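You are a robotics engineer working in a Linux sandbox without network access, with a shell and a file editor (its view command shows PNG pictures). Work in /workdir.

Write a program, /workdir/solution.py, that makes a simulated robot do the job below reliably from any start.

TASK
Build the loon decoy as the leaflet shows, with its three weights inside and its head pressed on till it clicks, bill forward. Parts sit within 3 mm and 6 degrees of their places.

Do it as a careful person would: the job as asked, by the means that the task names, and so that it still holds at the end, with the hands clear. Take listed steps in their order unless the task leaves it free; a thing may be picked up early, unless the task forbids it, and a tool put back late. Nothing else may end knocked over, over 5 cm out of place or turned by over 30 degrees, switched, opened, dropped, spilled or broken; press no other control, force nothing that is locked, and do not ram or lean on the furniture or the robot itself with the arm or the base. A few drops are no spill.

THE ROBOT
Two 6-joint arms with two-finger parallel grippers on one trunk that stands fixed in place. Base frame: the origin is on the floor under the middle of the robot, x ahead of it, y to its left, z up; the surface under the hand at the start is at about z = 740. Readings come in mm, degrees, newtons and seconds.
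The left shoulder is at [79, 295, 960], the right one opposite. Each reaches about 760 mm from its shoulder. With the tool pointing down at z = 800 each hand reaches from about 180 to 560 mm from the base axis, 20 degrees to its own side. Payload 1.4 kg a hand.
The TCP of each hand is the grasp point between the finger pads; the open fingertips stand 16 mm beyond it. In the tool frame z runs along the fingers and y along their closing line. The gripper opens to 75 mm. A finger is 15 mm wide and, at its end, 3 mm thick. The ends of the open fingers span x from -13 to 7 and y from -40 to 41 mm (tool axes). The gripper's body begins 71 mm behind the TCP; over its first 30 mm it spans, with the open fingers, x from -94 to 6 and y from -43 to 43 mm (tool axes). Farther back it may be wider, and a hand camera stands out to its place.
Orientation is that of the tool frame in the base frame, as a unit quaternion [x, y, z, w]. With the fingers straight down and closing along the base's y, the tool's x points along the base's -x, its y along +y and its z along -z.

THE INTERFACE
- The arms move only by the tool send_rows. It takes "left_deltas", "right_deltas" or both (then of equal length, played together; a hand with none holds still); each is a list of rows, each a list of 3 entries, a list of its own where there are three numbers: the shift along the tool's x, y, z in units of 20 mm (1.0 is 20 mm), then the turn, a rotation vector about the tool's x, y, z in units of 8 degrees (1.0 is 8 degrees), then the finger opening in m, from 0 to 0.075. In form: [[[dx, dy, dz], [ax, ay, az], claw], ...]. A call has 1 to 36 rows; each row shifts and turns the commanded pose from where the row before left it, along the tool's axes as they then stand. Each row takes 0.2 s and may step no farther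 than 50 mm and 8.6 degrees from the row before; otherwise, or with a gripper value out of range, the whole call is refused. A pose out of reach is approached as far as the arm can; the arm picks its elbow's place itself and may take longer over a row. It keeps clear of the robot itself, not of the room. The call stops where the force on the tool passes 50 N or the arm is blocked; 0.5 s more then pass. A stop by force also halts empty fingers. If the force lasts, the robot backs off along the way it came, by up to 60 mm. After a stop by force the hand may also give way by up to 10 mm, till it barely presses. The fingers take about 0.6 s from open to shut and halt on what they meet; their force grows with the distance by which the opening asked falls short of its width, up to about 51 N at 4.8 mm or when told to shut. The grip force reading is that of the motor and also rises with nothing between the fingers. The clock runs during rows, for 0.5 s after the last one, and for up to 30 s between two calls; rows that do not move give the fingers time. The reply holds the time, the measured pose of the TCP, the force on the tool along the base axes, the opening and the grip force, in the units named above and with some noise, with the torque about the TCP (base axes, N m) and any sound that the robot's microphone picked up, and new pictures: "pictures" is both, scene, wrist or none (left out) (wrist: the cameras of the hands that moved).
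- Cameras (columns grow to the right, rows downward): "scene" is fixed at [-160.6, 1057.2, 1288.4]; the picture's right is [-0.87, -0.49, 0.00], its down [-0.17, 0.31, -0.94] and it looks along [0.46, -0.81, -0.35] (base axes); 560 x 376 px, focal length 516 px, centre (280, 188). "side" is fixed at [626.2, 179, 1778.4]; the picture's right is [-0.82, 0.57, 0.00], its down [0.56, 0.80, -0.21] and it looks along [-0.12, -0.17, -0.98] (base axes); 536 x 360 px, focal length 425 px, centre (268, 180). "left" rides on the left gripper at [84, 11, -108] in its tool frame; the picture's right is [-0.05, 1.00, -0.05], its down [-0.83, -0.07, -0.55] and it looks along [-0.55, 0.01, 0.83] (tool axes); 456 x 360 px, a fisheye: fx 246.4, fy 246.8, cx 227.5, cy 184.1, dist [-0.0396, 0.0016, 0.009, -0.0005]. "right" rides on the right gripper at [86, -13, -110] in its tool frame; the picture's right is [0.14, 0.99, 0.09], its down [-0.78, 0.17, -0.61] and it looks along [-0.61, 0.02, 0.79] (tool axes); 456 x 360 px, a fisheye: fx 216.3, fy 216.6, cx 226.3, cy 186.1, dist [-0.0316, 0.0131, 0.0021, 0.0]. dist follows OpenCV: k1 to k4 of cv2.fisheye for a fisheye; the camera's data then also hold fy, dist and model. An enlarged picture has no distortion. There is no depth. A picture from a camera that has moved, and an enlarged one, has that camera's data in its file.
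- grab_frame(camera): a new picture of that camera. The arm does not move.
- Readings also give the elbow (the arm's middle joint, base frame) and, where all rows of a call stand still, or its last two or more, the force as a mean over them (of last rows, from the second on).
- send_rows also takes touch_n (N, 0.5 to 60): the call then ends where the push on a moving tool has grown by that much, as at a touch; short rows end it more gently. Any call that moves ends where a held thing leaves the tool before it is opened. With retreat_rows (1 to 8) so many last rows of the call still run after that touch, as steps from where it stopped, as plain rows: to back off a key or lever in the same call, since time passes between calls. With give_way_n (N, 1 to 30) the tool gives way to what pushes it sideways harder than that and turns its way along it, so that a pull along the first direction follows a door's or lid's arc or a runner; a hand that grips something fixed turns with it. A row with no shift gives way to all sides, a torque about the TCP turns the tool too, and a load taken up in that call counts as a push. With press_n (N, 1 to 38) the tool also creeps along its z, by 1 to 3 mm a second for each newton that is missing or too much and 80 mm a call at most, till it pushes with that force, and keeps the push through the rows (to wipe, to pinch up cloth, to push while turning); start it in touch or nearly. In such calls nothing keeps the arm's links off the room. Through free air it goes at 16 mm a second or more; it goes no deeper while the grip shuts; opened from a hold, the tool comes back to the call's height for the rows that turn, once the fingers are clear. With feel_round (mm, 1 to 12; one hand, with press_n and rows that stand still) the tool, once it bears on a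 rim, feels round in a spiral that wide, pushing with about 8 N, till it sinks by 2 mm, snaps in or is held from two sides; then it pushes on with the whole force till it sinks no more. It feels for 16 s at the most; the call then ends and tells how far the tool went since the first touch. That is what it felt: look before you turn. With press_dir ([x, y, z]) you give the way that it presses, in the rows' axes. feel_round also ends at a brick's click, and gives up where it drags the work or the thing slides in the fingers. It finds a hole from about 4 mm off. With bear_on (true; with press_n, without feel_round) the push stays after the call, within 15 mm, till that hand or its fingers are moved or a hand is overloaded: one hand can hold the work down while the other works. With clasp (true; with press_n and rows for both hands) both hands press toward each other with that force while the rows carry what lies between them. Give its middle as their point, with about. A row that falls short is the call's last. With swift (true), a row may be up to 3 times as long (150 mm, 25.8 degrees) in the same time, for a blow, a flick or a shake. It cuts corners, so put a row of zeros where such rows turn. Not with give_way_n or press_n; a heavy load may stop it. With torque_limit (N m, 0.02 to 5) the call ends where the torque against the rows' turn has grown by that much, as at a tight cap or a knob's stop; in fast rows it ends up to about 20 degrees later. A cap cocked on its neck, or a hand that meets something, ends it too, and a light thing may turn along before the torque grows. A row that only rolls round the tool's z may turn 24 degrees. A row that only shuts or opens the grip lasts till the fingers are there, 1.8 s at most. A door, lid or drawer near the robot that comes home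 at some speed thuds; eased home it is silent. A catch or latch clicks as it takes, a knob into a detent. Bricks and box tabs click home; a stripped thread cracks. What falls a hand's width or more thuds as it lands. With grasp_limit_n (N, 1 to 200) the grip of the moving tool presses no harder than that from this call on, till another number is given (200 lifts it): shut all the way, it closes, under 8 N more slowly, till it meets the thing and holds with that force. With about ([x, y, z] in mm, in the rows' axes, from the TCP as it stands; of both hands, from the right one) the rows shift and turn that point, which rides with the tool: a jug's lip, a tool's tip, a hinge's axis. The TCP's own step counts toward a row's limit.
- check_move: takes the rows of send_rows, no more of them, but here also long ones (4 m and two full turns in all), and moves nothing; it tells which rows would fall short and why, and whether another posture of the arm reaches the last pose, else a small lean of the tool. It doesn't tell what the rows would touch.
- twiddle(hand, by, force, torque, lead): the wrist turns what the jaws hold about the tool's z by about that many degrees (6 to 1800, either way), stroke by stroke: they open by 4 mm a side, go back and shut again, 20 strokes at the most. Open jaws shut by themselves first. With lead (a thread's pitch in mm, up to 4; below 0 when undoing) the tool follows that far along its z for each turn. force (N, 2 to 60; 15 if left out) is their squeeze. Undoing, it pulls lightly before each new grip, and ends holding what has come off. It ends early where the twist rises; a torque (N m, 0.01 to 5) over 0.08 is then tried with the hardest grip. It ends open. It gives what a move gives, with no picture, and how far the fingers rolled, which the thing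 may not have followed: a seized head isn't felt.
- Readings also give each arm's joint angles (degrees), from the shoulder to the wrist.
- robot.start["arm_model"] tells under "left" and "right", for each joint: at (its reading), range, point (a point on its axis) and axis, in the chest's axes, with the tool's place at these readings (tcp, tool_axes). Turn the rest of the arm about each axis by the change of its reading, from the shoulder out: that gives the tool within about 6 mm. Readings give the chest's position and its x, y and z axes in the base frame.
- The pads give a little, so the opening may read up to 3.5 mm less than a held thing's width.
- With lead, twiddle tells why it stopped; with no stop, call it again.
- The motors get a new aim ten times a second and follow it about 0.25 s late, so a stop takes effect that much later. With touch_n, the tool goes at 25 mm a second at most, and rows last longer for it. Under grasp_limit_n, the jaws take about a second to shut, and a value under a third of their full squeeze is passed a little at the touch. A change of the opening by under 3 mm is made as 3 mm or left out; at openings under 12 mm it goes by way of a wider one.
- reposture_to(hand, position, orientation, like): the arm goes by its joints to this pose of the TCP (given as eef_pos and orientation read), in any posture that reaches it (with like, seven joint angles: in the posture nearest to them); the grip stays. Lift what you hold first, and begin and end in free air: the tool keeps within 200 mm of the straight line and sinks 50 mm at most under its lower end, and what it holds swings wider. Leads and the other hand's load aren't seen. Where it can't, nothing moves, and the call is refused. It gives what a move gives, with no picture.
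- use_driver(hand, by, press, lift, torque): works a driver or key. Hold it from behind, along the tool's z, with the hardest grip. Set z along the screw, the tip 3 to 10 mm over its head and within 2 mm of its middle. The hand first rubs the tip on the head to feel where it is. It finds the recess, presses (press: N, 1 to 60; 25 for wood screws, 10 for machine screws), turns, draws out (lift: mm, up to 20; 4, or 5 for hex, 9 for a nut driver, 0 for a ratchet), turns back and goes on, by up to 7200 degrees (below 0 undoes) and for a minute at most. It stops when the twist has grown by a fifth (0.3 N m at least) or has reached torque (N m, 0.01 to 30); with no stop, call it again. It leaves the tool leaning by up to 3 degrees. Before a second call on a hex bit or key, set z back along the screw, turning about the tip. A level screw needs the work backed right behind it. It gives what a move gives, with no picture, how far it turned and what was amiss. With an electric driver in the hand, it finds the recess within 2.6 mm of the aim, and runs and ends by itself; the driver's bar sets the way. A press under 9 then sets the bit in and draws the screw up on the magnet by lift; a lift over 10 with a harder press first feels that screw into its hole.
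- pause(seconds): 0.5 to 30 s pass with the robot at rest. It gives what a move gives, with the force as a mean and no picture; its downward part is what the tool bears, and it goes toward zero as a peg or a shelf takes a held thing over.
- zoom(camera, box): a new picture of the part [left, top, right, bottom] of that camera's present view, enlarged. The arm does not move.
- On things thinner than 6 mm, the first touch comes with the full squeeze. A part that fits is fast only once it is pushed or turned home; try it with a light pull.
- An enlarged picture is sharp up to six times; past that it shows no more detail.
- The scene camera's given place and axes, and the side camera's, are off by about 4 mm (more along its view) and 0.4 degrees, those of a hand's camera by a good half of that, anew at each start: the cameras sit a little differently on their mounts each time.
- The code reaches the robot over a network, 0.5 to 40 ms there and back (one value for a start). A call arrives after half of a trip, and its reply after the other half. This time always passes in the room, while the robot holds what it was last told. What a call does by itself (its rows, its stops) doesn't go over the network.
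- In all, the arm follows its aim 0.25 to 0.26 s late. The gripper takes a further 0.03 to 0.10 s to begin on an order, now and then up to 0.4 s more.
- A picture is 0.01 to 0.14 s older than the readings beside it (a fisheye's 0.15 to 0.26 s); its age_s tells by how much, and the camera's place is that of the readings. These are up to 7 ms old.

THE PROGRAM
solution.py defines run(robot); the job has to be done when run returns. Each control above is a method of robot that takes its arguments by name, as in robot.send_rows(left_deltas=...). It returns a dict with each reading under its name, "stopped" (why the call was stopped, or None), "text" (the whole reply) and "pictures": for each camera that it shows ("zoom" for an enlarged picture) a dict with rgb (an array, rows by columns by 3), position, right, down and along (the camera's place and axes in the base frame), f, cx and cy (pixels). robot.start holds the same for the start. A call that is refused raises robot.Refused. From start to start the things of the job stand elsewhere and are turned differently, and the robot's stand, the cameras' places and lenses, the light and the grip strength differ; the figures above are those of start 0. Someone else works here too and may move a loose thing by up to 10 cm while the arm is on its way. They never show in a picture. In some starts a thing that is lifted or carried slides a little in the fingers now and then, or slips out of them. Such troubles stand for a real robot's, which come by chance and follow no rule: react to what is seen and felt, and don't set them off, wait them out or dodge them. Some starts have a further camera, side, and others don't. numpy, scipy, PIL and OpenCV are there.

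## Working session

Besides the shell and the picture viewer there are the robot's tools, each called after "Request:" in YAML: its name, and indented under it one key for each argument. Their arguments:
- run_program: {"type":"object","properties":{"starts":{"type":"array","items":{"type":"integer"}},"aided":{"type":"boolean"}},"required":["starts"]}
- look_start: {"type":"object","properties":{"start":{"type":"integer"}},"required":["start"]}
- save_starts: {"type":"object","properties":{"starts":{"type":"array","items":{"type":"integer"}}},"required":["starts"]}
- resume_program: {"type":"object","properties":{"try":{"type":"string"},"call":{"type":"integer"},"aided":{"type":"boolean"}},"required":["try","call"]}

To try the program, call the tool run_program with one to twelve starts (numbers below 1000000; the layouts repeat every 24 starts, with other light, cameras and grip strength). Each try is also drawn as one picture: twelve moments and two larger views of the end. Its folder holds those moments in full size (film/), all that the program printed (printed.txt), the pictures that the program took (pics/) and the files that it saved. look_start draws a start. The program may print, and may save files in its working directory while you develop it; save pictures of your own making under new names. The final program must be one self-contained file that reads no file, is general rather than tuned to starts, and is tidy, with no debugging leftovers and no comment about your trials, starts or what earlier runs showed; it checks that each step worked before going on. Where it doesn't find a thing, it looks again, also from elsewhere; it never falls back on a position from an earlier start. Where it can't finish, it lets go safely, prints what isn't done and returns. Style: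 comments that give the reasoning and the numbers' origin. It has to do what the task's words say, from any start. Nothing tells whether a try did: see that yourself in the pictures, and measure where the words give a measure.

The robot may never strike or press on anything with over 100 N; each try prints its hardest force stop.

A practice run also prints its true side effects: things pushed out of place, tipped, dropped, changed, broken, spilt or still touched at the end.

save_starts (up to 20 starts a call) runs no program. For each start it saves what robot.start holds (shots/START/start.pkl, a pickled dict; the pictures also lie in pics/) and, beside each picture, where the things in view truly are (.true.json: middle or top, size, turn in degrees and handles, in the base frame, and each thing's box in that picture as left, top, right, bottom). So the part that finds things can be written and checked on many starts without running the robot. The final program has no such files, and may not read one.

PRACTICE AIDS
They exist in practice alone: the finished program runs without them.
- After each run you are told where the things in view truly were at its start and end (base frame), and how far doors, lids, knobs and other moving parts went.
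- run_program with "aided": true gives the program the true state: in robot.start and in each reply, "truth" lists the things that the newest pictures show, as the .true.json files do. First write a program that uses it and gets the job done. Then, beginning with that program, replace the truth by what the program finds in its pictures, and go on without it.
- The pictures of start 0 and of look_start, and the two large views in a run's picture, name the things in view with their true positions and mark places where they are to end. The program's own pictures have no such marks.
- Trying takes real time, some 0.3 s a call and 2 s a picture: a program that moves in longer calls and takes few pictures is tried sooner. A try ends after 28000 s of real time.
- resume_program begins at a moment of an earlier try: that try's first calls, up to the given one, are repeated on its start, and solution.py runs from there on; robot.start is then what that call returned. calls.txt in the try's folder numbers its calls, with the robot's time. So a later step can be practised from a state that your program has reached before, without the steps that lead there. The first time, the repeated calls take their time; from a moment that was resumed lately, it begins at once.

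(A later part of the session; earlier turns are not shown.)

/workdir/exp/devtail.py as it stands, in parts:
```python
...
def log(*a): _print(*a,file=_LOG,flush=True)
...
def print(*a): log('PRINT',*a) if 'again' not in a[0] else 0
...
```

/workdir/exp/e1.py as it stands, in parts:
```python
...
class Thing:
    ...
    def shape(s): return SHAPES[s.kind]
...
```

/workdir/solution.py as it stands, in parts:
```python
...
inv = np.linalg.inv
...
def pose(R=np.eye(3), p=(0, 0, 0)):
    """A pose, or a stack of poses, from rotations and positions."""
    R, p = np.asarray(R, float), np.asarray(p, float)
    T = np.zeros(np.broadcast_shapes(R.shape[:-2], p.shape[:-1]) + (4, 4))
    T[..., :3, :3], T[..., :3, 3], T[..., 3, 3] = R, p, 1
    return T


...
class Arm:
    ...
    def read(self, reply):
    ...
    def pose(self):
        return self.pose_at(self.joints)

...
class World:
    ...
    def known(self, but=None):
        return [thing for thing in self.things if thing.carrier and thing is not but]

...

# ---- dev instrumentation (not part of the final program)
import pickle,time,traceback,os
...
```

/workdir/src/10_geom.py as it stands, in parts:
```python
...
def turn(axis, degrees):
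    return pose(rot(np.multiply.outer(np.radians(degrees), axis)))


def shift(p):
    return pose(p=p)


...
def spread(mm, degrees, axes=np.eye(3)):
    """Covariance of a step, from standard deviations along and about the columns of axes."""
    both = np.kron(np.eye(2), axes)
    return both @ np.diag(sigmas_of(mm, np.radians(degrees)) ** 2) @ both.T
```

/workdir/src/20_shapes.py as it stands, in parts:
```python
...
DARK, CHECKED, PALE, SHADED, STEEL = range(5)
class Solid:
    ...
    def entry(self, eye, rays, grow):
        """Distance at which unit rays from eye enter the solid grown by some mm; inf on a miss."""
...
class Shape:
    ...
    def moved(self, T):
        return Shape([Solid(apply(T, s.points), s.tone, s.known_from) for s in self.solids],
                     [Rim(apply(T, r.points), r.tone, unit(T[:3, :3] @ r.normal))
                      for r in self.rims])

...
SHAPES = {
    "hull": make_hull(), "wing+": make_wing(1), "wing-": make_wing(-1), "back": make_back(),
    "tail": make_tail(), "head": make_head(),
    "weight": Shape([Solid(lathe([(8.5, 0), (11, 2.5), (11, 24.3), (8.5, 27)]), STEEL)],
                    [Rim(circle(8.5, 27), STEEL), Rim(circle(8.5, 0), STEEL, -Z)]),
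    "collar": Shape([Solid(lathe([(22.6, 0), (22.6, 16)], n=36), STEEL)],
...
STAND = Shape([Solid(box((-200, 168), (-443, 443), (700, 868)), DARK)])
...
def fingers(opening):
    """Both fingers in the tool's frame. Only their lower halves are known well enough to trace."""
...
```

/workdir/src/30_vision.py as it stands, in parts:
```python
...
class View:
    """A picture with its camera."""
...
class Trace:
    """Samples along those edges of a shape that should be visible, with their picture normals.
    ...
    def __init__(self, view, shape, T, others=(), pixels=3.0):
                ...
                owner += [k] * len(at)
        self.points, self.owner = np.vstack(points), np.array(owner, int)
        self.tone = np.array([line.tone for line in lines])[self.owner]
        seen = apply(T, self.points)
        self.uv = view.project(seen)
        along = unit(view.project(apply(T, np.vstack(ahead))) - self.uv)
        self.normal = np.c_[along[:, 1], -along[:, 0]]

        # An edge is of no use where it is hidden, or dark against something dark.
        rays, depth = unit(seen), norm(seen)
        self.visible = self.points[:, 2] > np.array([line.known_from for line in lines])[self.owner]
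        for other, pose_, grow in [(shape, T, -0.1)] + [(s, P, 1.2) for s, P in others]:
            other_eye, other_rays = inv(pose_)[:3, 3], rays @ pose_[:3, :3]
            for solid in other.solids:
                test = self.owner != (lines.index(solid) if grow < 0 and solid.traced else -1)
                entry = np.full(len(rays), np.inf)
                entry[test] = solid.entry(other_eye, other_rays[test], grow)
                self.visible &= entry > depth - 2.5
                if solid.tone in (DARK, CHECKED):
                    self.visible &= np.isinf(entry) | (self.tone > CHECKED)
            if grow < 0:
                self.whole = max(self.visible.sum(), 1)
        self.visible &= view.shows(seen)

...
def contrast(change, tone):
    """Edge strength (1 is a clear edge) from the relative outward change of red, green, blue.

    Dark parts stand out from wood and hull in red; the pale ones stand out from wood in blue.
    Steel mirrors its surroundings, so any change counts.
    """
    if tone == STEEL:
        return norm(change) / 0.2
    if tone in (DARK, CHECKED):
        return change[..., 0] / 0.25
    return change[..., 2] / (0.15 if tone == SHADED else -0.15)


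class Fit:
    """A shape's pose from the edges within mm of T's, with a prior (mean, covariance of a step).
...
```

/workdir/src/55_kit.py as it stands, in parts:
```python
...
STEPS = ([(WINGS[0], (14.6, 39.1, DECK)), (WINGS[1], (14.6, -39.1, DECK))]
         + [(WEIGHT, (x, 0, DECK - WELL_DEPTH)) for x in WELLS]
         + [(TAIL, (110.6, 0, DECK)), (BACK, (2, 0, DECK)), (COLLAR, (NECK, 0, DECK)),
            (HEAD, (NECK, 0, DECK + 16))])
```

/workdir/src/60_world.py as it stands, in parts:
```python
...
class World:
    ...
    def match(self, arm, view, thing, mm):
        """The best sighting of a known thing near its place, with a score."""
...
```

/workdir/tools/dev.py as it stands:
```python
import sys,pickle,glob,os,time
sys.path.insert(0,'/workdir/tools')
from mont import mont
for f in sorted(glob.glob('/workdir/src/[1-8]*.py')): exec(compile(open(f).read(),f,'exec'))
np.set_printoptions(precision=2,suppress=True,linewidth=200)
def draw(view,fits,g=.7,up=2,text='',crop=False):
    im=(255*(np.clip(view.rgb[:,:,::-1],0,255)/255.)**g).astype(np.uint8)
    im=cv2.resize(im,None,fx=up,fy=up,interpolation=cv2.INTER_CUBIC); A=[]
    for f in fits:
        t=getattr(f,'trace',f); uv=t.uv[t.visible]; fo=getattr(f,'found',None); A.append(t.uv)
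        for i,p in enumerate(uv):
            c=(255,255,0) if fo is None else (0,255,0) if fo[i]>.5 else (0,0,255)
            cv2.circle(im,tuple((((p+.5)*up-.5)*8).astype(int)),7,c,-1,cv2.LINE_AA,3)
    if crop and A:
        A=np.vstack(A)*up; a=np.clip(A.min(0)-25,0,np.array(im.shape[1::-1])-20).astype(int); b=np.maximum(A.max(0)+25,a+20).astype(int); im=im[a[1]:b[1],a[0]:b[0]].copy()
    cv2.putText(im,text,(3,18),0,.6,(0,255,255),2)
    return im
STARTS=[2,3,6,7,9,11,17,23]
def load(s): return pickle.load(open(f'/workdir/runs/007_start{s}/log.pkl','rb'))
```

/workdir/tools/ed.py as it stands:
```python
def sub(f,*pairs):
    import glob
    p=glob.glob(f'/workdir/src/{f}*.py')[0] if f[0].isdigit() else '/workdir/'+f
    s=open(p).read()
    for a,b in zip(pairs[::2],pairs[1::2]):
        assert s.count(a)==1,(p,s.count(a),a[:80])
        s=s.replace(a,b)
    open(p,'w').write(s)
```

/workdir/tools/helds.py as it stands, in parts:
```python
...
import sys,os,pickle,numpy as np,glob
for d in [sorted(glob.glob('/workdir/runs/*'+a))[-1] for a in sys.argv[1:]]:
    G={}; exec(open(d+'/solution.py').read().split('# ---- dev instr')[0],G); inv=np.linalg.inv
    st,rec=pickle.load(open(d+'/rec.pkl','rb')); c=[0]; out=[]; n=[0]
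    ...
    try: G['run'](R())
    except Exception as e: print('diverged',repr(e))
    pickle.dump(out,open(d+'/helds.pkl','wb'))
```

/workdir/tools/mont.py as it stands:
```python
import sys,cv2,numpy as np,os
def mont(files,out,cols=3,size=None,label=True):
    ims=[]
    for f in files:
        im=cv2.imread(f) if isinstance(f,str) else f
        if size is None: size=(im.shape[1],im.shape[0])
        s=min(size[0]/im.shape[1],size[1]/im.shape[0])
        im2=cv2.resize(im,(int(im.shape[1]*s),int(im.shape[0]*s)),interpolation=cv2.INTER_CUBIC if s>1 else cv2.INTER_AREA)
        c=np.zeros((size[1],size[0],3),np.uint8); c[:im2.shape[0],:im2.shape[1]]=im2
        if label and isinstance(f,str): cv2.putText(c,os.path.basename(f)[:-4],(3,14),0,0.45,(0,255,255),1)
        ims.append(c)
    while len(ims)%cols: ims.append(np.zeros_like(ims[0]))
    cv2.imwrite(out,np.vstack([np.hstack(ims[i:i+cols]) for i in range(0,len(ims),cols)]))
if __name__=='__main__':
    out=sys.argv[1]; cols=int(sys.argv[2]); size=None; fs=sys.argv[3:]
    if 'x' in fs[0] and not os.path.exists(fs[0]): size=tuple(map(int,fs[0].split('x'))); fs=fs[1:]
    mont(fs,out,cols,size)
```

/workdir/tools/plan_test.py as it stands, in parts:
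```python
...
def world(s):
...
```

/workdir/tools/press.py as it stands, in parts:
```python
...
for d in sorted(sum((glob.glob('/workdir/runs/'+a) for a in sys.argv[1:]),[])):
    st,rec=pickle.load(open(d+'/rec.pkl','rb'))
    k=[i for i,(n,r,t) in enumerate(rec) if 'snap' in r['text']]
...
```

View /workdir/v/a.jpg

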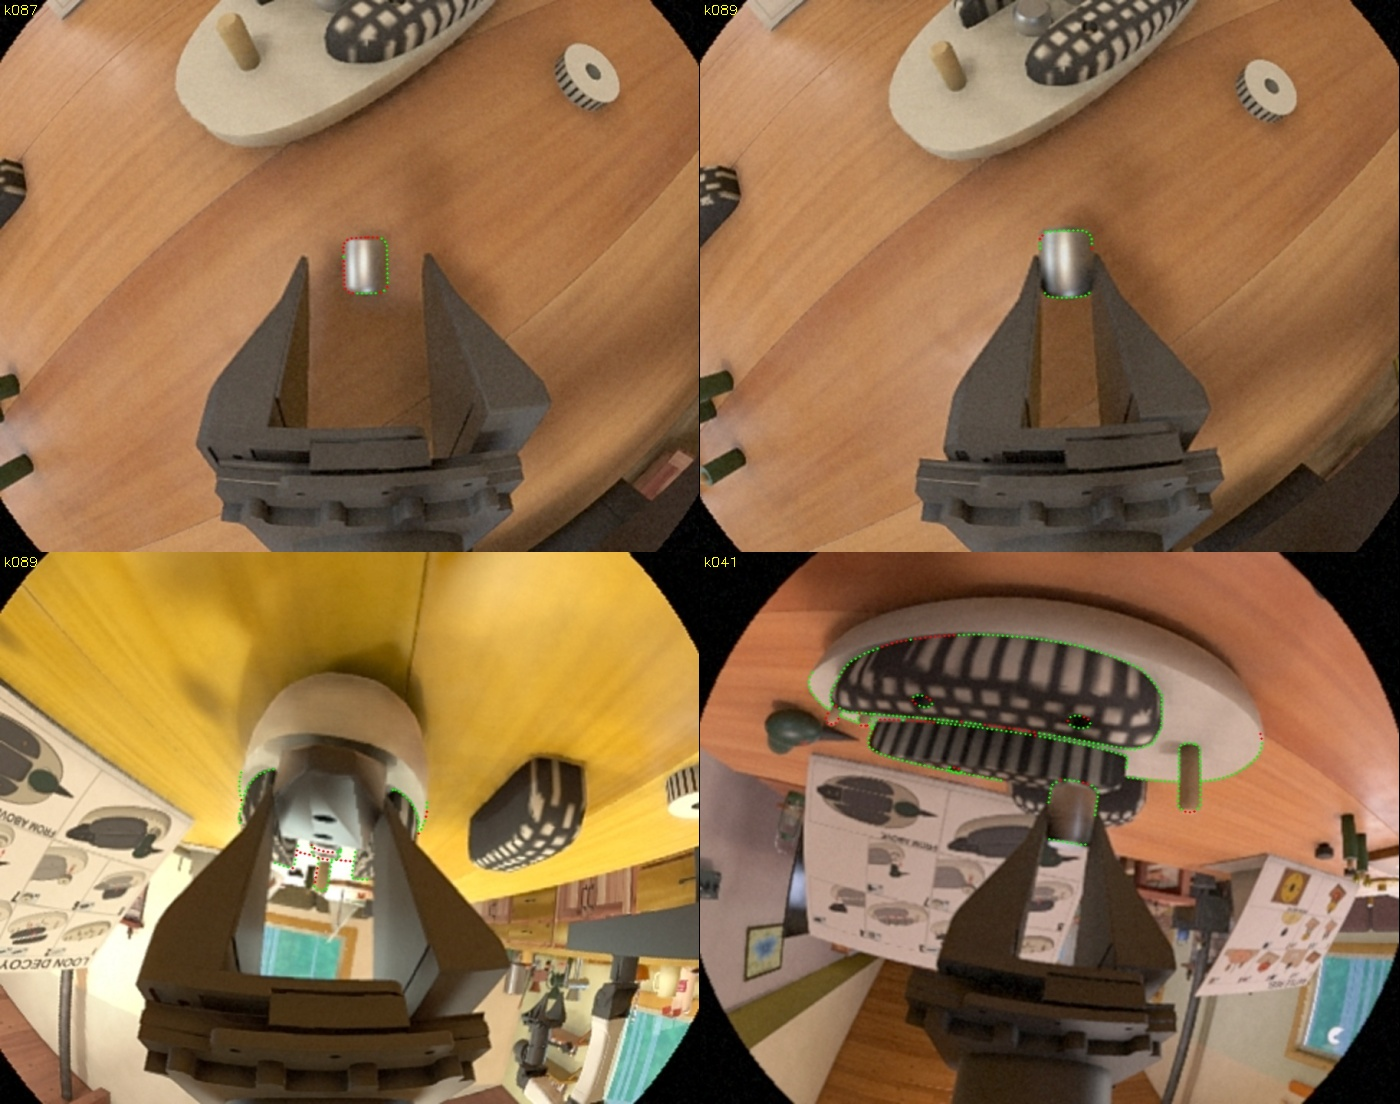

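```bash
cd /workdir && python3 tools/mont.py v/a.jpg 3 600x474 runs/023_start17/k{103,104,105,106,107,112}.jpg; sed -n '/k103 hull mm25L/,/k112/p' runs/023_start17/log.txt | grep -E "look_over|hull" | cut -c1-100 | head -30
```

```text
      k103 hull mm25L sup 0.52 sh 0.37 sur 1.7 [ 0.4  0.3 -0.1] [ 0.4 -0.9  0.1]
    LOSE hull
  SETBACK the hull isn't where it was [c358 cpu46]
  look_over [421.8 -29.1 740.4] 340 0 True [c359 cpu46]
  look_over [421.8 -29.1 740.4] 400 90 True [c363 cpu50]
  look_over [421.8 -29.1 740.4] 330 -90 True [c368 cpu52]
  look_over (400, -50) 350 -70 True [c373 cpu57]
  look_over (610, -80) 350 -70 True [c377 cpu62]
  look_over (600, -380) 350 -70 True [c381 cpu65]
  look_over (340, -380) 350 -70 True [c385 cpu67]
  look_over (610, 230) 350 -70 True [c389 cpu69]
      k112 hull mm6 sup 0.74 sh 0.57 sur 1.1 [-0.1 -0.6  0.4] [0.3 0.8 0.1]
```

View /workdir/v/a.jpg

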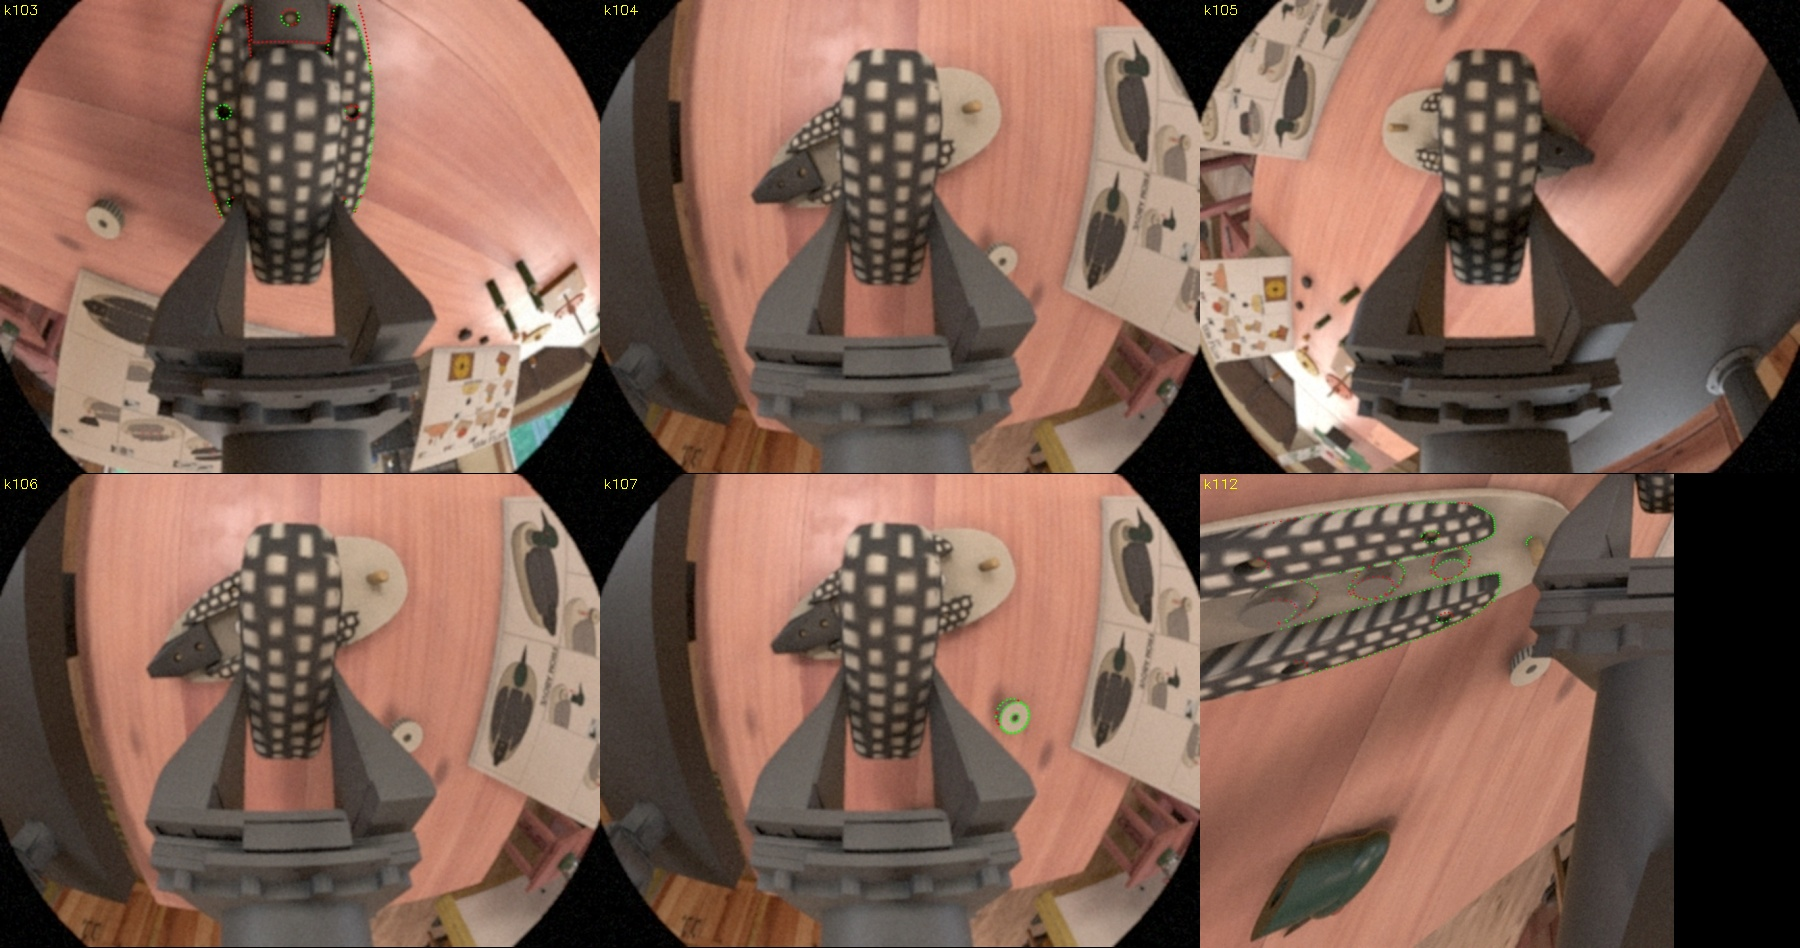

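```bash
cd /workdir && cat > tools/hullsup.py <<'E'
import glob,re,sys
for d in sorted(sum((glob.glob('/workdir/runs/'+a) for a in sys.argv[1:]),[])):
    out=[];cur=None
    for l in open(d+'/log.txt'):
        if l.startswith('ADVANCE'): name=l.split()[1]; cur=None
        if l.startswith('  insert'): cur={}; out.append((name[:2],cur))
        m=re.match(r'\s+k(\d+) hull mm\S+ sup (\S+)',l)
        if m and cur is not None: cur[m[1]]=max(cur.get(m[1],0),float(m[2]))
    print(d[14:],' '.join(f'{n}{min(c.values())*100:.0f}'+(f'(k{min(c,key=c.get)})' if min(c.values())<.66 else '') for n,c in out if c))
E
python3 tools/hullsup.py '019*' '02*'; python3 - <<'E'
import cv2
im=cv2.imread('/workdir/runs/023_start17/k103.jpg')[0:360,280:600]
cv2.imwrite('/workdir/v/a.jpg',cv2.resize(im,None,fx=2.5,fy=2.5,interpolation=cv2.INTER_CUBIC))
E
```

```text
019_start0 wi82 wi94 we80 we78 we79 we75 ta73 ba70 co63(k112) he75
020_start12 wi92 wi76 we91 we87 we82 ta72 ba73 co88
020_start14 wi87 wi88 we84 we80 we76 ta78 ba73 co63(k113) he66
020_start3 
020_start5 wi87 wi37(k55) wi80 we88 we81
020_start7 wi89 wi83 we87 we87 we84 ta83
020_start9 wi83 wi92 we86 we78 we76 ta66 ba70 co86 he81
021_start3 
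022_start10 wi76 wi83 we78 we78 we70 ta76 ba69 co80 he59(k146)
022_start12 wi94 wi84 we88 we86 we83 ta73 ba76 co87 he85
022_start3 wi84 wi87 we86 we80 we80 ta85 ba72 co74 he72
022_start5 wi83 wi79 we90 we79 we81 ta71 ba69 ba70 co87 he78
022_start6 wi92 wi90 we85 we87 we73 ta72 ba61(k118) co76 he81
022_start7 wi95 wi81 we85 we83 we82 ta78 ba60(k116) co68 he78
023_start11 wi97 wi90 we73 we77 we74 ta64(k98) ba74 co91 he84
023_start13 wi95 wi96 we86 we84 we81 ta82 ba67 co80 he80
023_start15 wi94 wi93 we81 we82 we83 ta85 ba71 co78 he82
023_start16 wi80 wi94 we76 we72 we63(k94) ta71 ba70 co53(k129) he77
023_start17 wi91 wi87 we74 we81 we77 ta81 ba52(k103) ba54(k114) ba55(k125) ba56(k136) ba51(k144) ba54(k155) ba55(k165) ba55(k176) co72 he69
023_start18 wi88 wi84 we77 we68 we78 ta79 ba65(k118) co89 co82 he82
```

View /workdir/v/a.jpg

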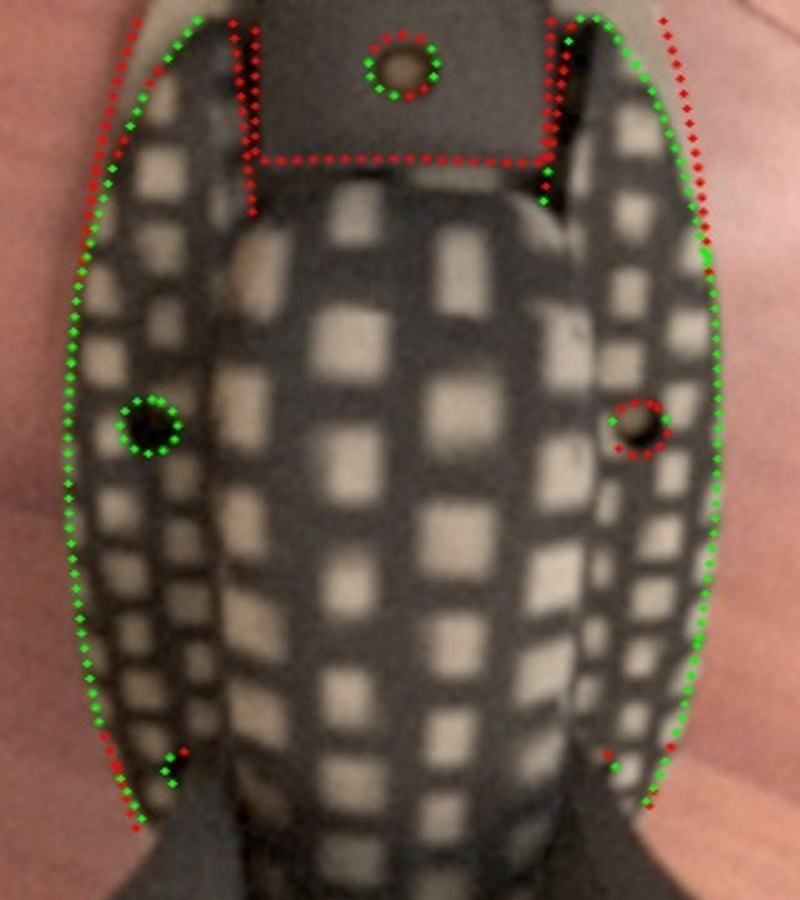

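```bash
cd /workdir && cat > tools/hulls.py <<'E'
# hulls.py RUN...: replays and saves each needed look at the decoy
import sys,os,pickle,numpy as np,glob
for d in [sorted(glob.glob('/workdir/runs/*'+a))[-1] for a in sys.argv[1:]]:
    G={}; exec(open(d+'/solution.py').read().split('# ---- dev instr')[0],G); inv=np.linalg.inv
    st,rec=pickle.load(open(d+'/rec.pkl','rb')); c=[0]; out=[]
    class R:
        start=st; Refused=StopIteration
        def __getattr__(s,n):
            def f(**k):
                m,r,t=rec[c[0]]; c[0]+=1; assert m==n; return r
            return f
    J=G['Job']; sh=J.sight
    def s2(s,view,thing):
        if thing is s.decoy:
            eye=inv(s.arm.pose@s.arm.camera)
            out.append(dict(call=c[0],done=s.done,pic=view.picture,pose=eye@thing.pose,camera=s.arm.camera,width=s.arm.width,eye=eye,others=[(t.kind.name,eye@t.pose) for t in s.world.known(thing)]))
        sh(s,view,thing)
        if thing is s.decoy: out[-1]['pose']=inv(s.arm.pose@s.arm.camera)@thing.pose
    J.sight=s2; G['print']=lambda *a:0
    try: G['run'](R())
    except Exception as e: print('diverged',repr(e))
    pickle.dump(out,open(d+'/hulls.pkl','wb'))
E
export OMP_NUM_THREADS=1; (python3 tools/hulls.py 023_start17 023_start11 022_start10 019_start0 & python3 tools/hulls.py 023_start16 023_start18 022_start7 020_start14; wait); ls runs/*/hulls.pkl
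```

```text
runs/019_start0/hulls.pkl
runs/020_start14/hulls.pkl
runs/022_start10/hulls.pkl
runs/022_start7/hulls.pkl
runs/023_start11/hulls.pkl
runs/023_start16/hulls.pkl
runs/023_start17/hulls.pkl
runs/023_start18/hulls.pkl
```

```bash
cd /workdir && cat > tools/hull_test.py <<'E'
exec(open('/workdir/tools/dev.py').read())
shapes=[SHAPES['hull']]
for k,s in STEPS: shapes.append(shapes[-1]+k.shape.moved(shift(s)))
rng=np.random.default_rng(0); good=[];bad=[];ims=[]
for d in sorted(glob.glob('/workdir/runs/*/hulls.pkl')):
    H=pickle.load(open(d,'rb')); last={h['done']:h for h in H}; out=''
    for n,h in last.items():
        v=View(h['pic']); sh=shapes[n]; others=[(fingers(round(h['width'])),inv(h['camera'])),(STAND,h['eye'])]+[(SHAPES[k],T) for k,T in h['others']]
        f=Fit(v,sh,h['pose'],(h['pose'],spread(1,.5)),others,3); good.append(f.support); ims.append((f.support,v,f,d[14:25]))
        a=rng.uniform(0,6.3); T=h['pose']@shift([45*np.cos(a),45*np.sin(a),0])@turn(Z,rng.uniform(-20,20))
        g=Fit(v,sh,T,(T,spread(4,1)),others,5); bad.append(g.support)
        out+=' %2.0f/%2.0f'%(f.support*100,g.support*100)
    print(d[14:25],out)
print(np.percentile(good,[0,5,20,50]),np.percentile(bad,[50,90,100]))
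ims.sort(key=lambda x:x[0]); cv2.imwrite('/workdir/v/a.jpg',np.vstack([np.hstack([cv2.resize(draw(v,[f],text=f'{t} {s:.2f}')[:480,170:750],(580,480)) for s,v,f,t in ims[i:i+3]]) for i in (0,3)]))
E
python3 tools/hull_test.py
```

```text
019_start0/  82/12 94/17 91/22 83/18 77/21 91/17 69/16 63/12 74/13
020_start14  87/ 6 92/13 89/14 82/24 75/26 83/17 73/22 61/18 81/ 9
022_start10  76/21 84/17 81/15 78/12 77/18 83/19 71/22 82/15 81/19
022_start7/  95/ 9 85/19 84/21 84/14 87/19 81/ 9 76/16 71/11 87/ 9
023_start11  97/12 94/32 77/17 84/14 78/26 75/31 79/16 91/15 89/23
023_start16  81/ 9 95/15 85/16 73/15 64/18 88/45 70/17 58/13 79/ 7
023_start17  94/22 90/11 78/26 81/18 78/15 84/15 58/14 76/28 79/20
023_start18  88/ 8 89/16 80/17 72/18 79/12 92/10 65/20 81/20 88/24
[0.58 0.64 0.75 0.81] [0.17 0.24 0.45]
```

View /workdir/v/a.jpg

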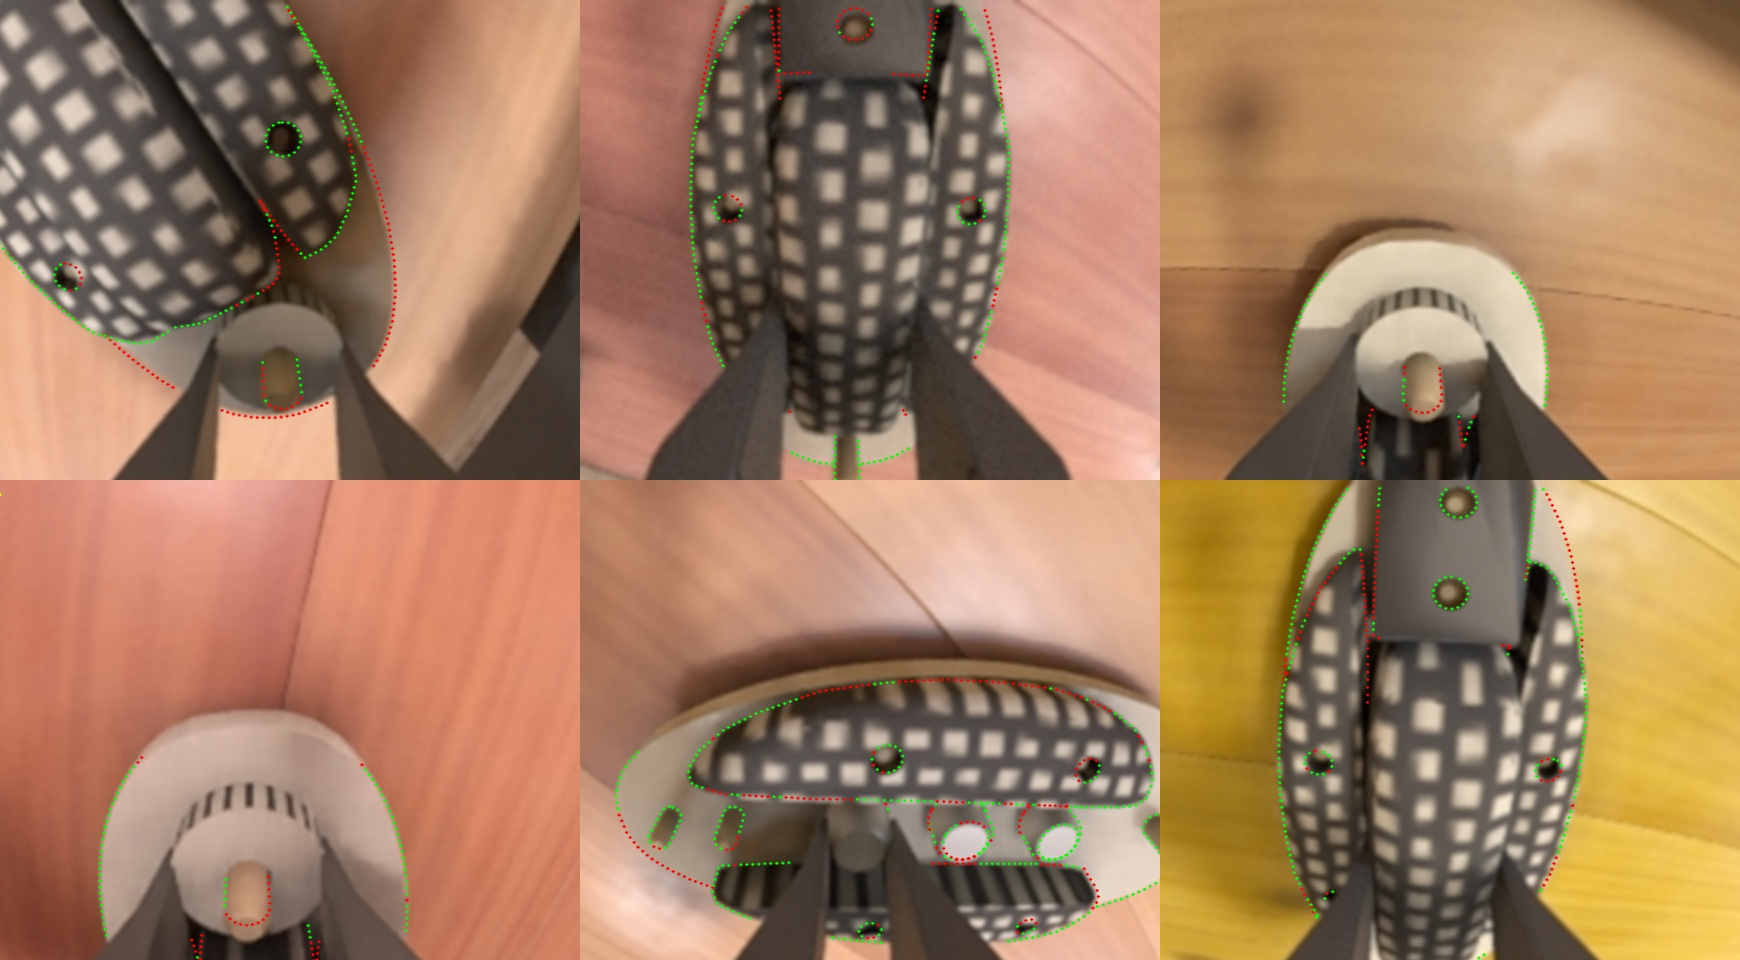

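```bash
cd /workdir && python3 - <<'E'
exec(open('tools/ed.py').read())
sub('30','''    return change[..., 2] / (0.15 if tone == SHADED else -0.15)
''','''    if tone == PALE:
        return (np.maximum(change[..., 0], 0) - change[..., 2]) / 0.15
    return change[..., 2] / 0.15
''',
'''    Dark parts stand out from wood and hull in red; the pale ones stand out from wood in blue.
''','''    Dark parts stand out from wood and hull in red. The pale ones are bluer than wood, in shadow too.
''',
'''                    self.visible &= np.isinf(entry) | (self.tone > CHECKED)
''','''                    entry[test] = solid.entry(other_eye, other_rays[test], 4)
                    self.visible &= np.isinf(entry) | (self.tone > CHECKED)
''',
'''or dark against something dark.''','''or dark and next to something dark.''')
E
python3 tools/hull_test.py
```

```text
019_start0/  84/12 94/16 89/19 84/16 77/17 91/17 71/12 78/14 74/15
020_start14  88/ 6 91/14 89/15 86/30 73/26 84/19 75/19 75/16 83/10
022_start10  75/21 85/16 81/15 79/12 77/19 88/19 75/27 86/15 85/22
022_start7/  95/ 9 86/24 86/20 85/13 88/21 90/10 89/17 83/12 82/11
023_start11  98/12 94/29 77/17 83/15 79/23 80/36 91/17 92/20 90/24
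023_start16  84/ 9 96/13 86/17 76/17 65/16 84/49 72/20 63/13 79/ 6
023_start17  95/23 93/12 78/24 83/19 79/14 88/16 72/15 86/29 86/18
023_start18  88/ 9 90/16 81/18 72/19 80/12 87/ 7 77/21 85/23 88/22
[0.63 0.72 0.77 0.84] [0.17 0.24 0.49]
```

View /workdir/v/a.jpg

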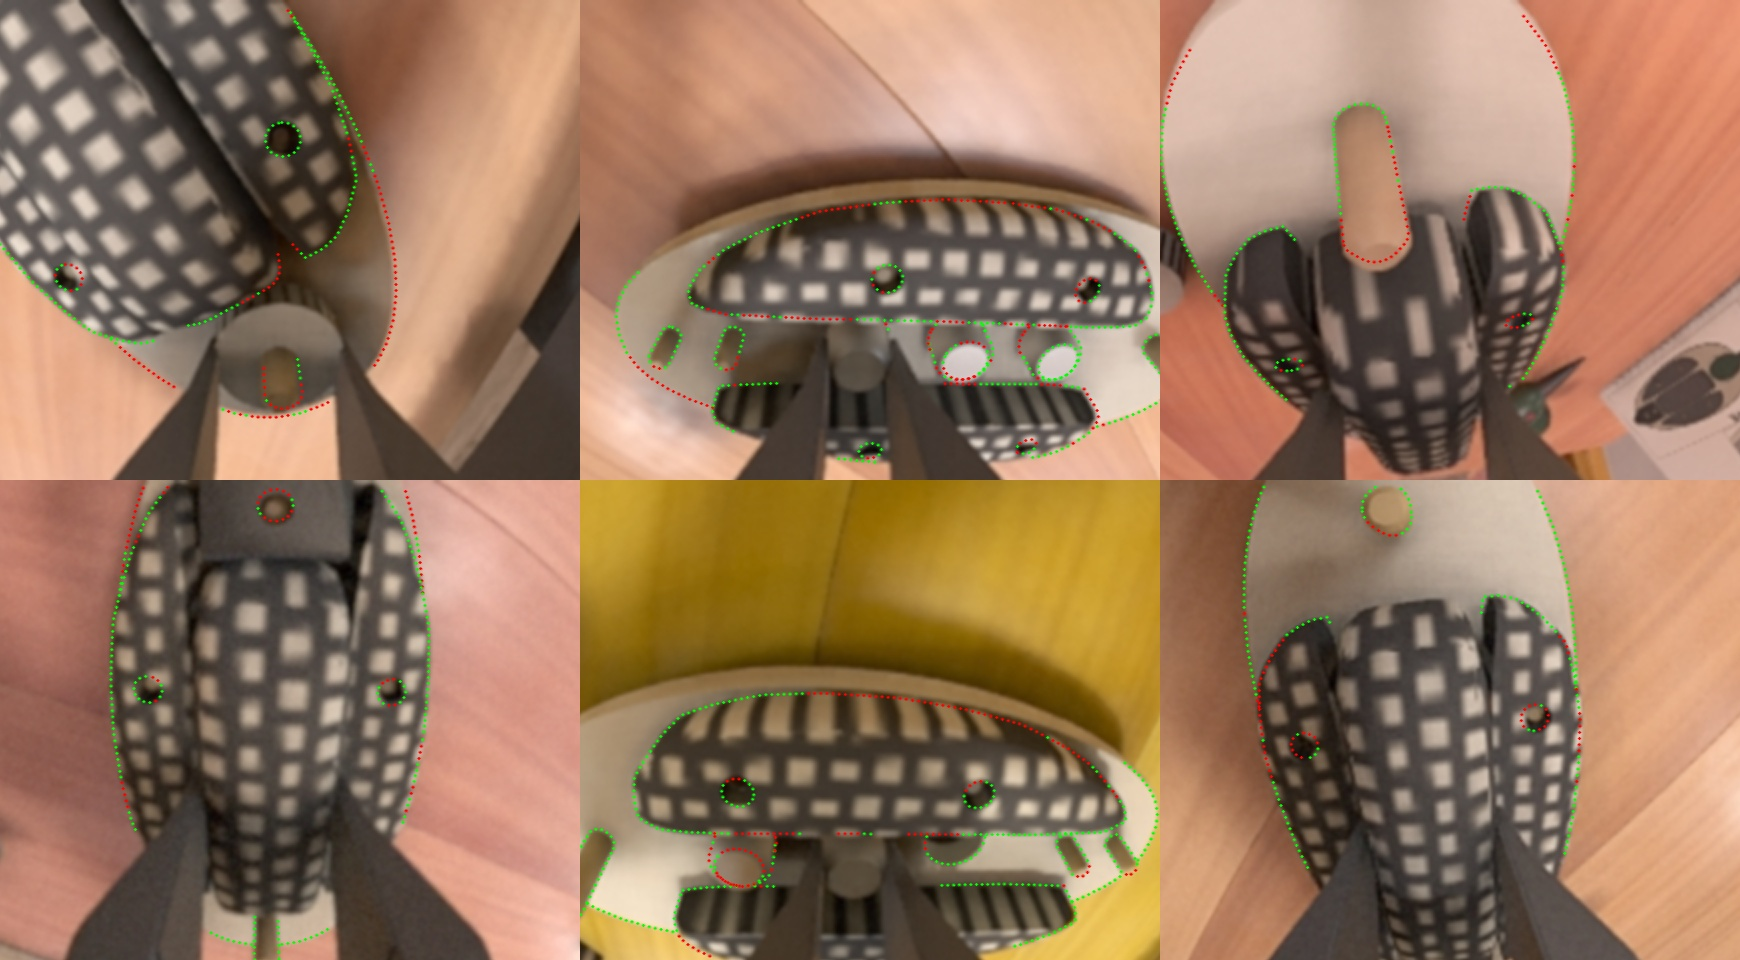

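```bash
cd /workdir && python3 - <<'E'
exec(open('/workdir/tools/dev.py').read())
shapes=[SHAPES['hull']]
for k,s in STEPS: shapes.append(shapes[-1]+k.shape.moved(shift(s)))
for d,n in (('023_start16',7),('023_start17',6)):
    h=[h for h in pickle.load(open(f'runs/{d}/hulls.pkl','rb')) if h['done']==n][-1]
    v=View(h['pic']); others=[(fingers(round(h['width'])),inv(h['camera'])),(STAND,h['eye'])]+[(SHAPES[k],T) for k,T in h['others']]
    t=Trace(v,shapes[n],h['pose'],others); idx=np.flatnonzero(t.visible&(t.owner==0))
    for i in idx[::len(idx)//4]:
        at=(t.uv[i]+np.arange(-4,5)[:,None]*t.normal[i]).astype(np.float32)[None]
        print(t.uv[i].round(),' '.join('%d,%d'%(p[0],p[2]) for p in cv2.remap(v.rgb,at,None,1)[0]))
E
```

```text
[230.   6.] 116,73 113,69 110,65 103,57 86,40 73,27 71,24 73,26 76,28
[266.  73.] 37,9 45,10 63,18 80,29 86,32 85,32 85,33 86,34 88,36
[282. 145.] 112,67 114,67 121,71 139,82 163,95 180,105 188,108 190,108 191,108
[221. 208.] 65,32 75,40 102,56 148,84 195,110 224,124 235,129 238,129 238,128
[287.   4.] 159,113 163,115 169,116 174,116 178,115 184,116 189,118 190,119 191,119
[295.  43.] 70,54 106,81 147,112 178,131 196,139 205,143 211,146 214,148 217,148
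[226. 231.] 182,129 184,130 186,131 188,129 190,122 189,109 188,96 188,89 192,88
[145.  45.] 41,21 49,23 63,28 80,35 95,42 105,45 109,47 114,49 121,53
[154.   6.] 142,92 141,91 130,78 116,60 108,49 110,47 119,51 128,55 135,59
```

```bash
cd /workdir && python3 - <<'E'
exec(open('tools/ed.py').read())
sub('30','''(np.maximum(change[..., 0], 0) - change[..., 2]) / 0.15
''','''np.maximum(change[..., 2] / -0.15, change[..., 0] / 0.3)
''',
'''The pale ones are bluer than wood, in shadow too.
''','''The pale ones stand out from wood in blue,
    or in red where they are in shadow. ''','''    Steel mirrors''','Steel mirrors')
E
python3 tools/hull_test.py; sed -n '/^def contrast/,/^class Fit/p' src/30_vision.py; for r in 13 15 16; do sed -n '/ADVANCE head/,$p' runs/023_start$r/log.txt | grep -vE "^      k" | cut -c1-170 | head -24; echo; done
```

```text
019_start0/  83/13 94/13 89/21 83/16 77/20 91/18 72/18 77/14 78/14
020_start14  88/10 91/15 89/15 84/33 73/24 84/20 76/19 74/20 82/10
022_start10  75/21 85/26 81/15 79/12 76/19 88/21 76/23 86/21 83/23
022_start7/  95/ 9 85/24 86/21 85/14 88/21 91/17 86/17 87/11 83/13
023_start11  97/13 94/32 77/20 84/17 78/25 85/36 92/17 92/18 94/26
023_start16  85/ 8 97/15 87/16 76/17 63/15 90/49 72/20 74/16 82/ 5
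023_start17  95/23 92/11 77/25 83/19 78/18 88/15 72/18 84/33 89/19
023_start18  93/ 8 89/16 81/23 72/20 80/14 92/10 79/23 81/26 90/35
[0.63 0.72 0.77 0.84] [0.18 0.26 0.49]
def contrast(change, tone):
    """Edge strength (1 is a clear edge) from the relative outward change of red, green, blue.

    Dark parts stand out from wood and hull in red. The pale ones stand out from wood in blue,
    or in red where they are in shadow. Steel mirrors its surroundings, so any change counts.
    """
    if tone == STEEL:
        return norm(change) / 0.2
    if tone in (DARK, CHECKED):
        return change[..., 0] / 0.25
    if tone == PALE:
        return np.maximum(change[..., 2] / -0.15, change[..., 0] / 0.3)
    return change[..., 2] / 0.15


class Fit:
ADVANCE head [c387 cpu56]
  pick right [ 484. -313.  755.] yaw 142 tilt 88 | tool [ 491. -305.  765.] yaw 51 tilt 2 roll 1 pad [ 0.  0. 11.] slack 36 [c387 cpu60]
    reach True [ 0.  -0.3 -1.1] F [1.4, -0.1, 0.1]
    width 37.5
  set_down [ 373. -256.  756.] yaw -162 tilt 88 | tool [ 370. -247.  765.] yaw 107 tilt 2 [c403 cpu61]
    reach True [-0.2 -0.7  0.1] in hull [185.5 246.6  18.6] F [-1.4, -0.8, 0.7]
ADVANCE head [c408 cpu61]
  pick left [ 374. -257.  755.] yaw -162 tilt 88 | tool [ 368. -240.  762.] yaw -72 tilt 48 roll -0 pad [ 0.  0. 11.] slack 54 [c408 cpu65]
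    reach True [-0.   0.9 -0.1] F [-2.2, 3.9, 1.4]
    width 37.5
  set_down [363. 225. 737.] yaw 150 tilt 5 | tool [359. 221. 755.] yaw -133 tilt 35 [c430 cpu66]
    reach True [1.1 0.3 1.7] in hull [  -4.  -197.3    3.3] F [-0.5, 0.6, 1.7]
ADVANCE head [c436 cpu66]
  pick left [366. 228. 735.] yaw 150 tilt 0 | tool [363. 230. 761.] yaw -30 tilt 20 roll 0 pad [ 0.  0. 16.] slack 42 [c436 cpu66]
    reach True [-0.3 -0.6 -0.6] F [-0.7, 0.4, 0.6]
    width 36.9
  set_down [285.  87. 735.] yaw 60 tilt 0 | tool [283.  83. 791.] yaw -119 tilt 18 [c453 cpu72]
    reach True [-0.4 -0.5  1.7] in hull [ 124.8 -102.3    0.9] F [1.4, -0.5, 8.7]
ADVANCE head [c458 cpu72]
  pick left [285.  86. 735.] yaw 60 tilt 0 | tool [287.  89. 761.] yaw -120 tilt 20 roll 0 pad [ 0.  0. 16.] slack 38 [c458 cpu72]
    reach True [-0.2  0.5  0.2] F [-1.8, 0.3, 1.2]
    width 38.1
  insert tool [524.  82. 817.] yaw 24 tilt 20 slack 32 [c468 cpu72]
    reach True [-0.5 -0.1  4.6] in hull [-94.5  -0.1  60.1] F [-3.2, 2.0, 8.4]

ADVANCE head [c373 cpu59]
  pick right [ 619. -193.  762.] yaw 108 tilt 88 | tool [ 625. -192.  771.] yaw 17 tilt 27 roll 1 pad [ 0.  0. 11.] slack 40 [c373 cpu63]
    reach True [ 0.2 -0.5  0.3] F [-0.1, -0.2, 0.8]
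    width 37.0
  set_down [ 339. -108.  762.] yaw -132 tilt 88 | tool [ 333. -102.  772.] yaw 137 tilt 27 [c396 cpu64]
    reach True [-0.3  1.   1.2] in hull [123.7 203.9  19.2] F [-0.2, -1.1, 6.6]
ADVANCE head [c401 cpu64]
  pick right [ 338. -108.  762.] yaw -132 tilt 88 | tool [324. -95. 769.] yaw -42 tilt 48 roll -0 pad [ 0.  0. 11.] slack 15 [c401 cpu69]
    reach True [-0.  -0.2 -0.9] F [-0.3, -1.3, -0.6]
    width 37.5
  set_down [ 314. -436.  762.] yaw -161 tilt 88 | tool [ 309. -422.  768.] yaw -72 tilt 48 [c416 cpu70]
    ! stopped in row 5 (right hand): touch
    reach True [ 0.6 -1.1  2.1] in hull [294.5 487.3  19. ] F [-4.5, 3.0, 14.7]
ADVANCE head [c423 cpu70]
  pick right [ 313. -435.  762.] yaw -161 tilt 88 | tool [ 307. -417.  769.] yaw -71 tilt 48 roll -0 pad [ 0.  0. 11.] slack 17 [c423 cpu74]
    reach True [ 0.1  0.3 -0.5] F [1.1, -0.3, -0.9]
    width 37.6
  set_down [303. -46. 744.] yaw -150 tilt 5 | tool [305. -51. 766.] yaw -73 tilt 35 [c439 cpu76]
    reach True [-0.9  1.4  1.9] in hull [126.7 131.5   2.1] F [0.5, -0.3, 3.9]
ADVANCE head [c449 cpu76]
  pick left [303. -46. 743.] yaw -150 tilt 0 | tool [303. -47. 769.] yaw 30 tilt 5 roll 0 pad [ 0.  0. 16.] slack 36 [c449 cpu76]
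    reach True [-0.4 -0.1  0. ] F [0.6, -2.1, -0.1]
    width 37.8
  insert tool [441. 174. 824.] yaw 27 tilt 5 slack 40 [c467 cpu76]

ADVANCE head [c441 cpu63]
  pick right [ 461. -427.  756.] yaw 100 tilt 89 | tool [ 467. -426.  765.] yaw 10 tilt 26 roll 1 pad [ 0.  0. 11.] slack 63 [c441 cpu67]
    reach True [ 0.6 -0.7  1. ] F [-2.6, 0.8, 2.0]
    width 37.1
  set_down [404.  74. 757.] yaw -162 tilt 88 | tool [401.  81. 767.] yaw 107 tilt 27 [c460 cpu68]
    reach True [0.3 0.3 0.3] in hull [-14.  119.5  19.3] F [-0.8, 0.1, 1.2]
ADVANCE head [c465 cpu68]
  pick left [404.  74. 757.] yaw -162 tilt 88 | tool [399.  92. 764.] yaw -72 tilt 48 roll -0 pad [ 0.  0. 11.] slack 40 [c465 cpu72]
    reach True [-0.1  0.8  0.6] F [-0.8, 0.0, 1.4]
    width 37.1
  set_down [403.  74. 757.] yaw -162 tilt 88 | tool [399.  89. 766.] yaw -72 tilt 47 [c482 cpu73]
    reach True [ 1.  -0.  -0.4] in hull [-14.7 119.6  18.6] F [-2.4, 0.6, 2.3]
ADVANCE head [c487 cpu73]
  pick left [404.  74. 757.] yaw -162 tilt 88 | tool [399.  92. 764.] yaw -72 tilt 48 roll -0 pad [ 0.  0. 11.] slack 41 [c487 cpu78]
    reach True [-0.2 -0.2  0.1] F [-1.3, 0.8, 1.7]
    width 37.4
  set_down [421. 120. 738.] yaw 0 tilt 4 | tool [423. 127. 755.] yaw 77 tilt 35 [c502 cpu79]
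    reach True [ 0.2 -0.9  0.2] in hull [-35.1 162.9   1. ] F [-2.5, -0.7, 0.9]
ADVANCE head [c508 cpu79]
  pick left [421. 117. 737.] yaw 0 tilt 0 | tool [421. 117. 763.] yaw 0 tilt 0 roll 0 pad [ 0.  0. 16.] slack 46 [c508 cpu79]
    reach True [-0.1 -0.5 -1.1] F [-1.2, -0.6, 1.1]
    width 38.0
  insert tool [263.  49. 819.] yaw -46 tilt 1 slack 46 [c519 cpu79]
    ! stopped in row 6 (left hand): touch
```

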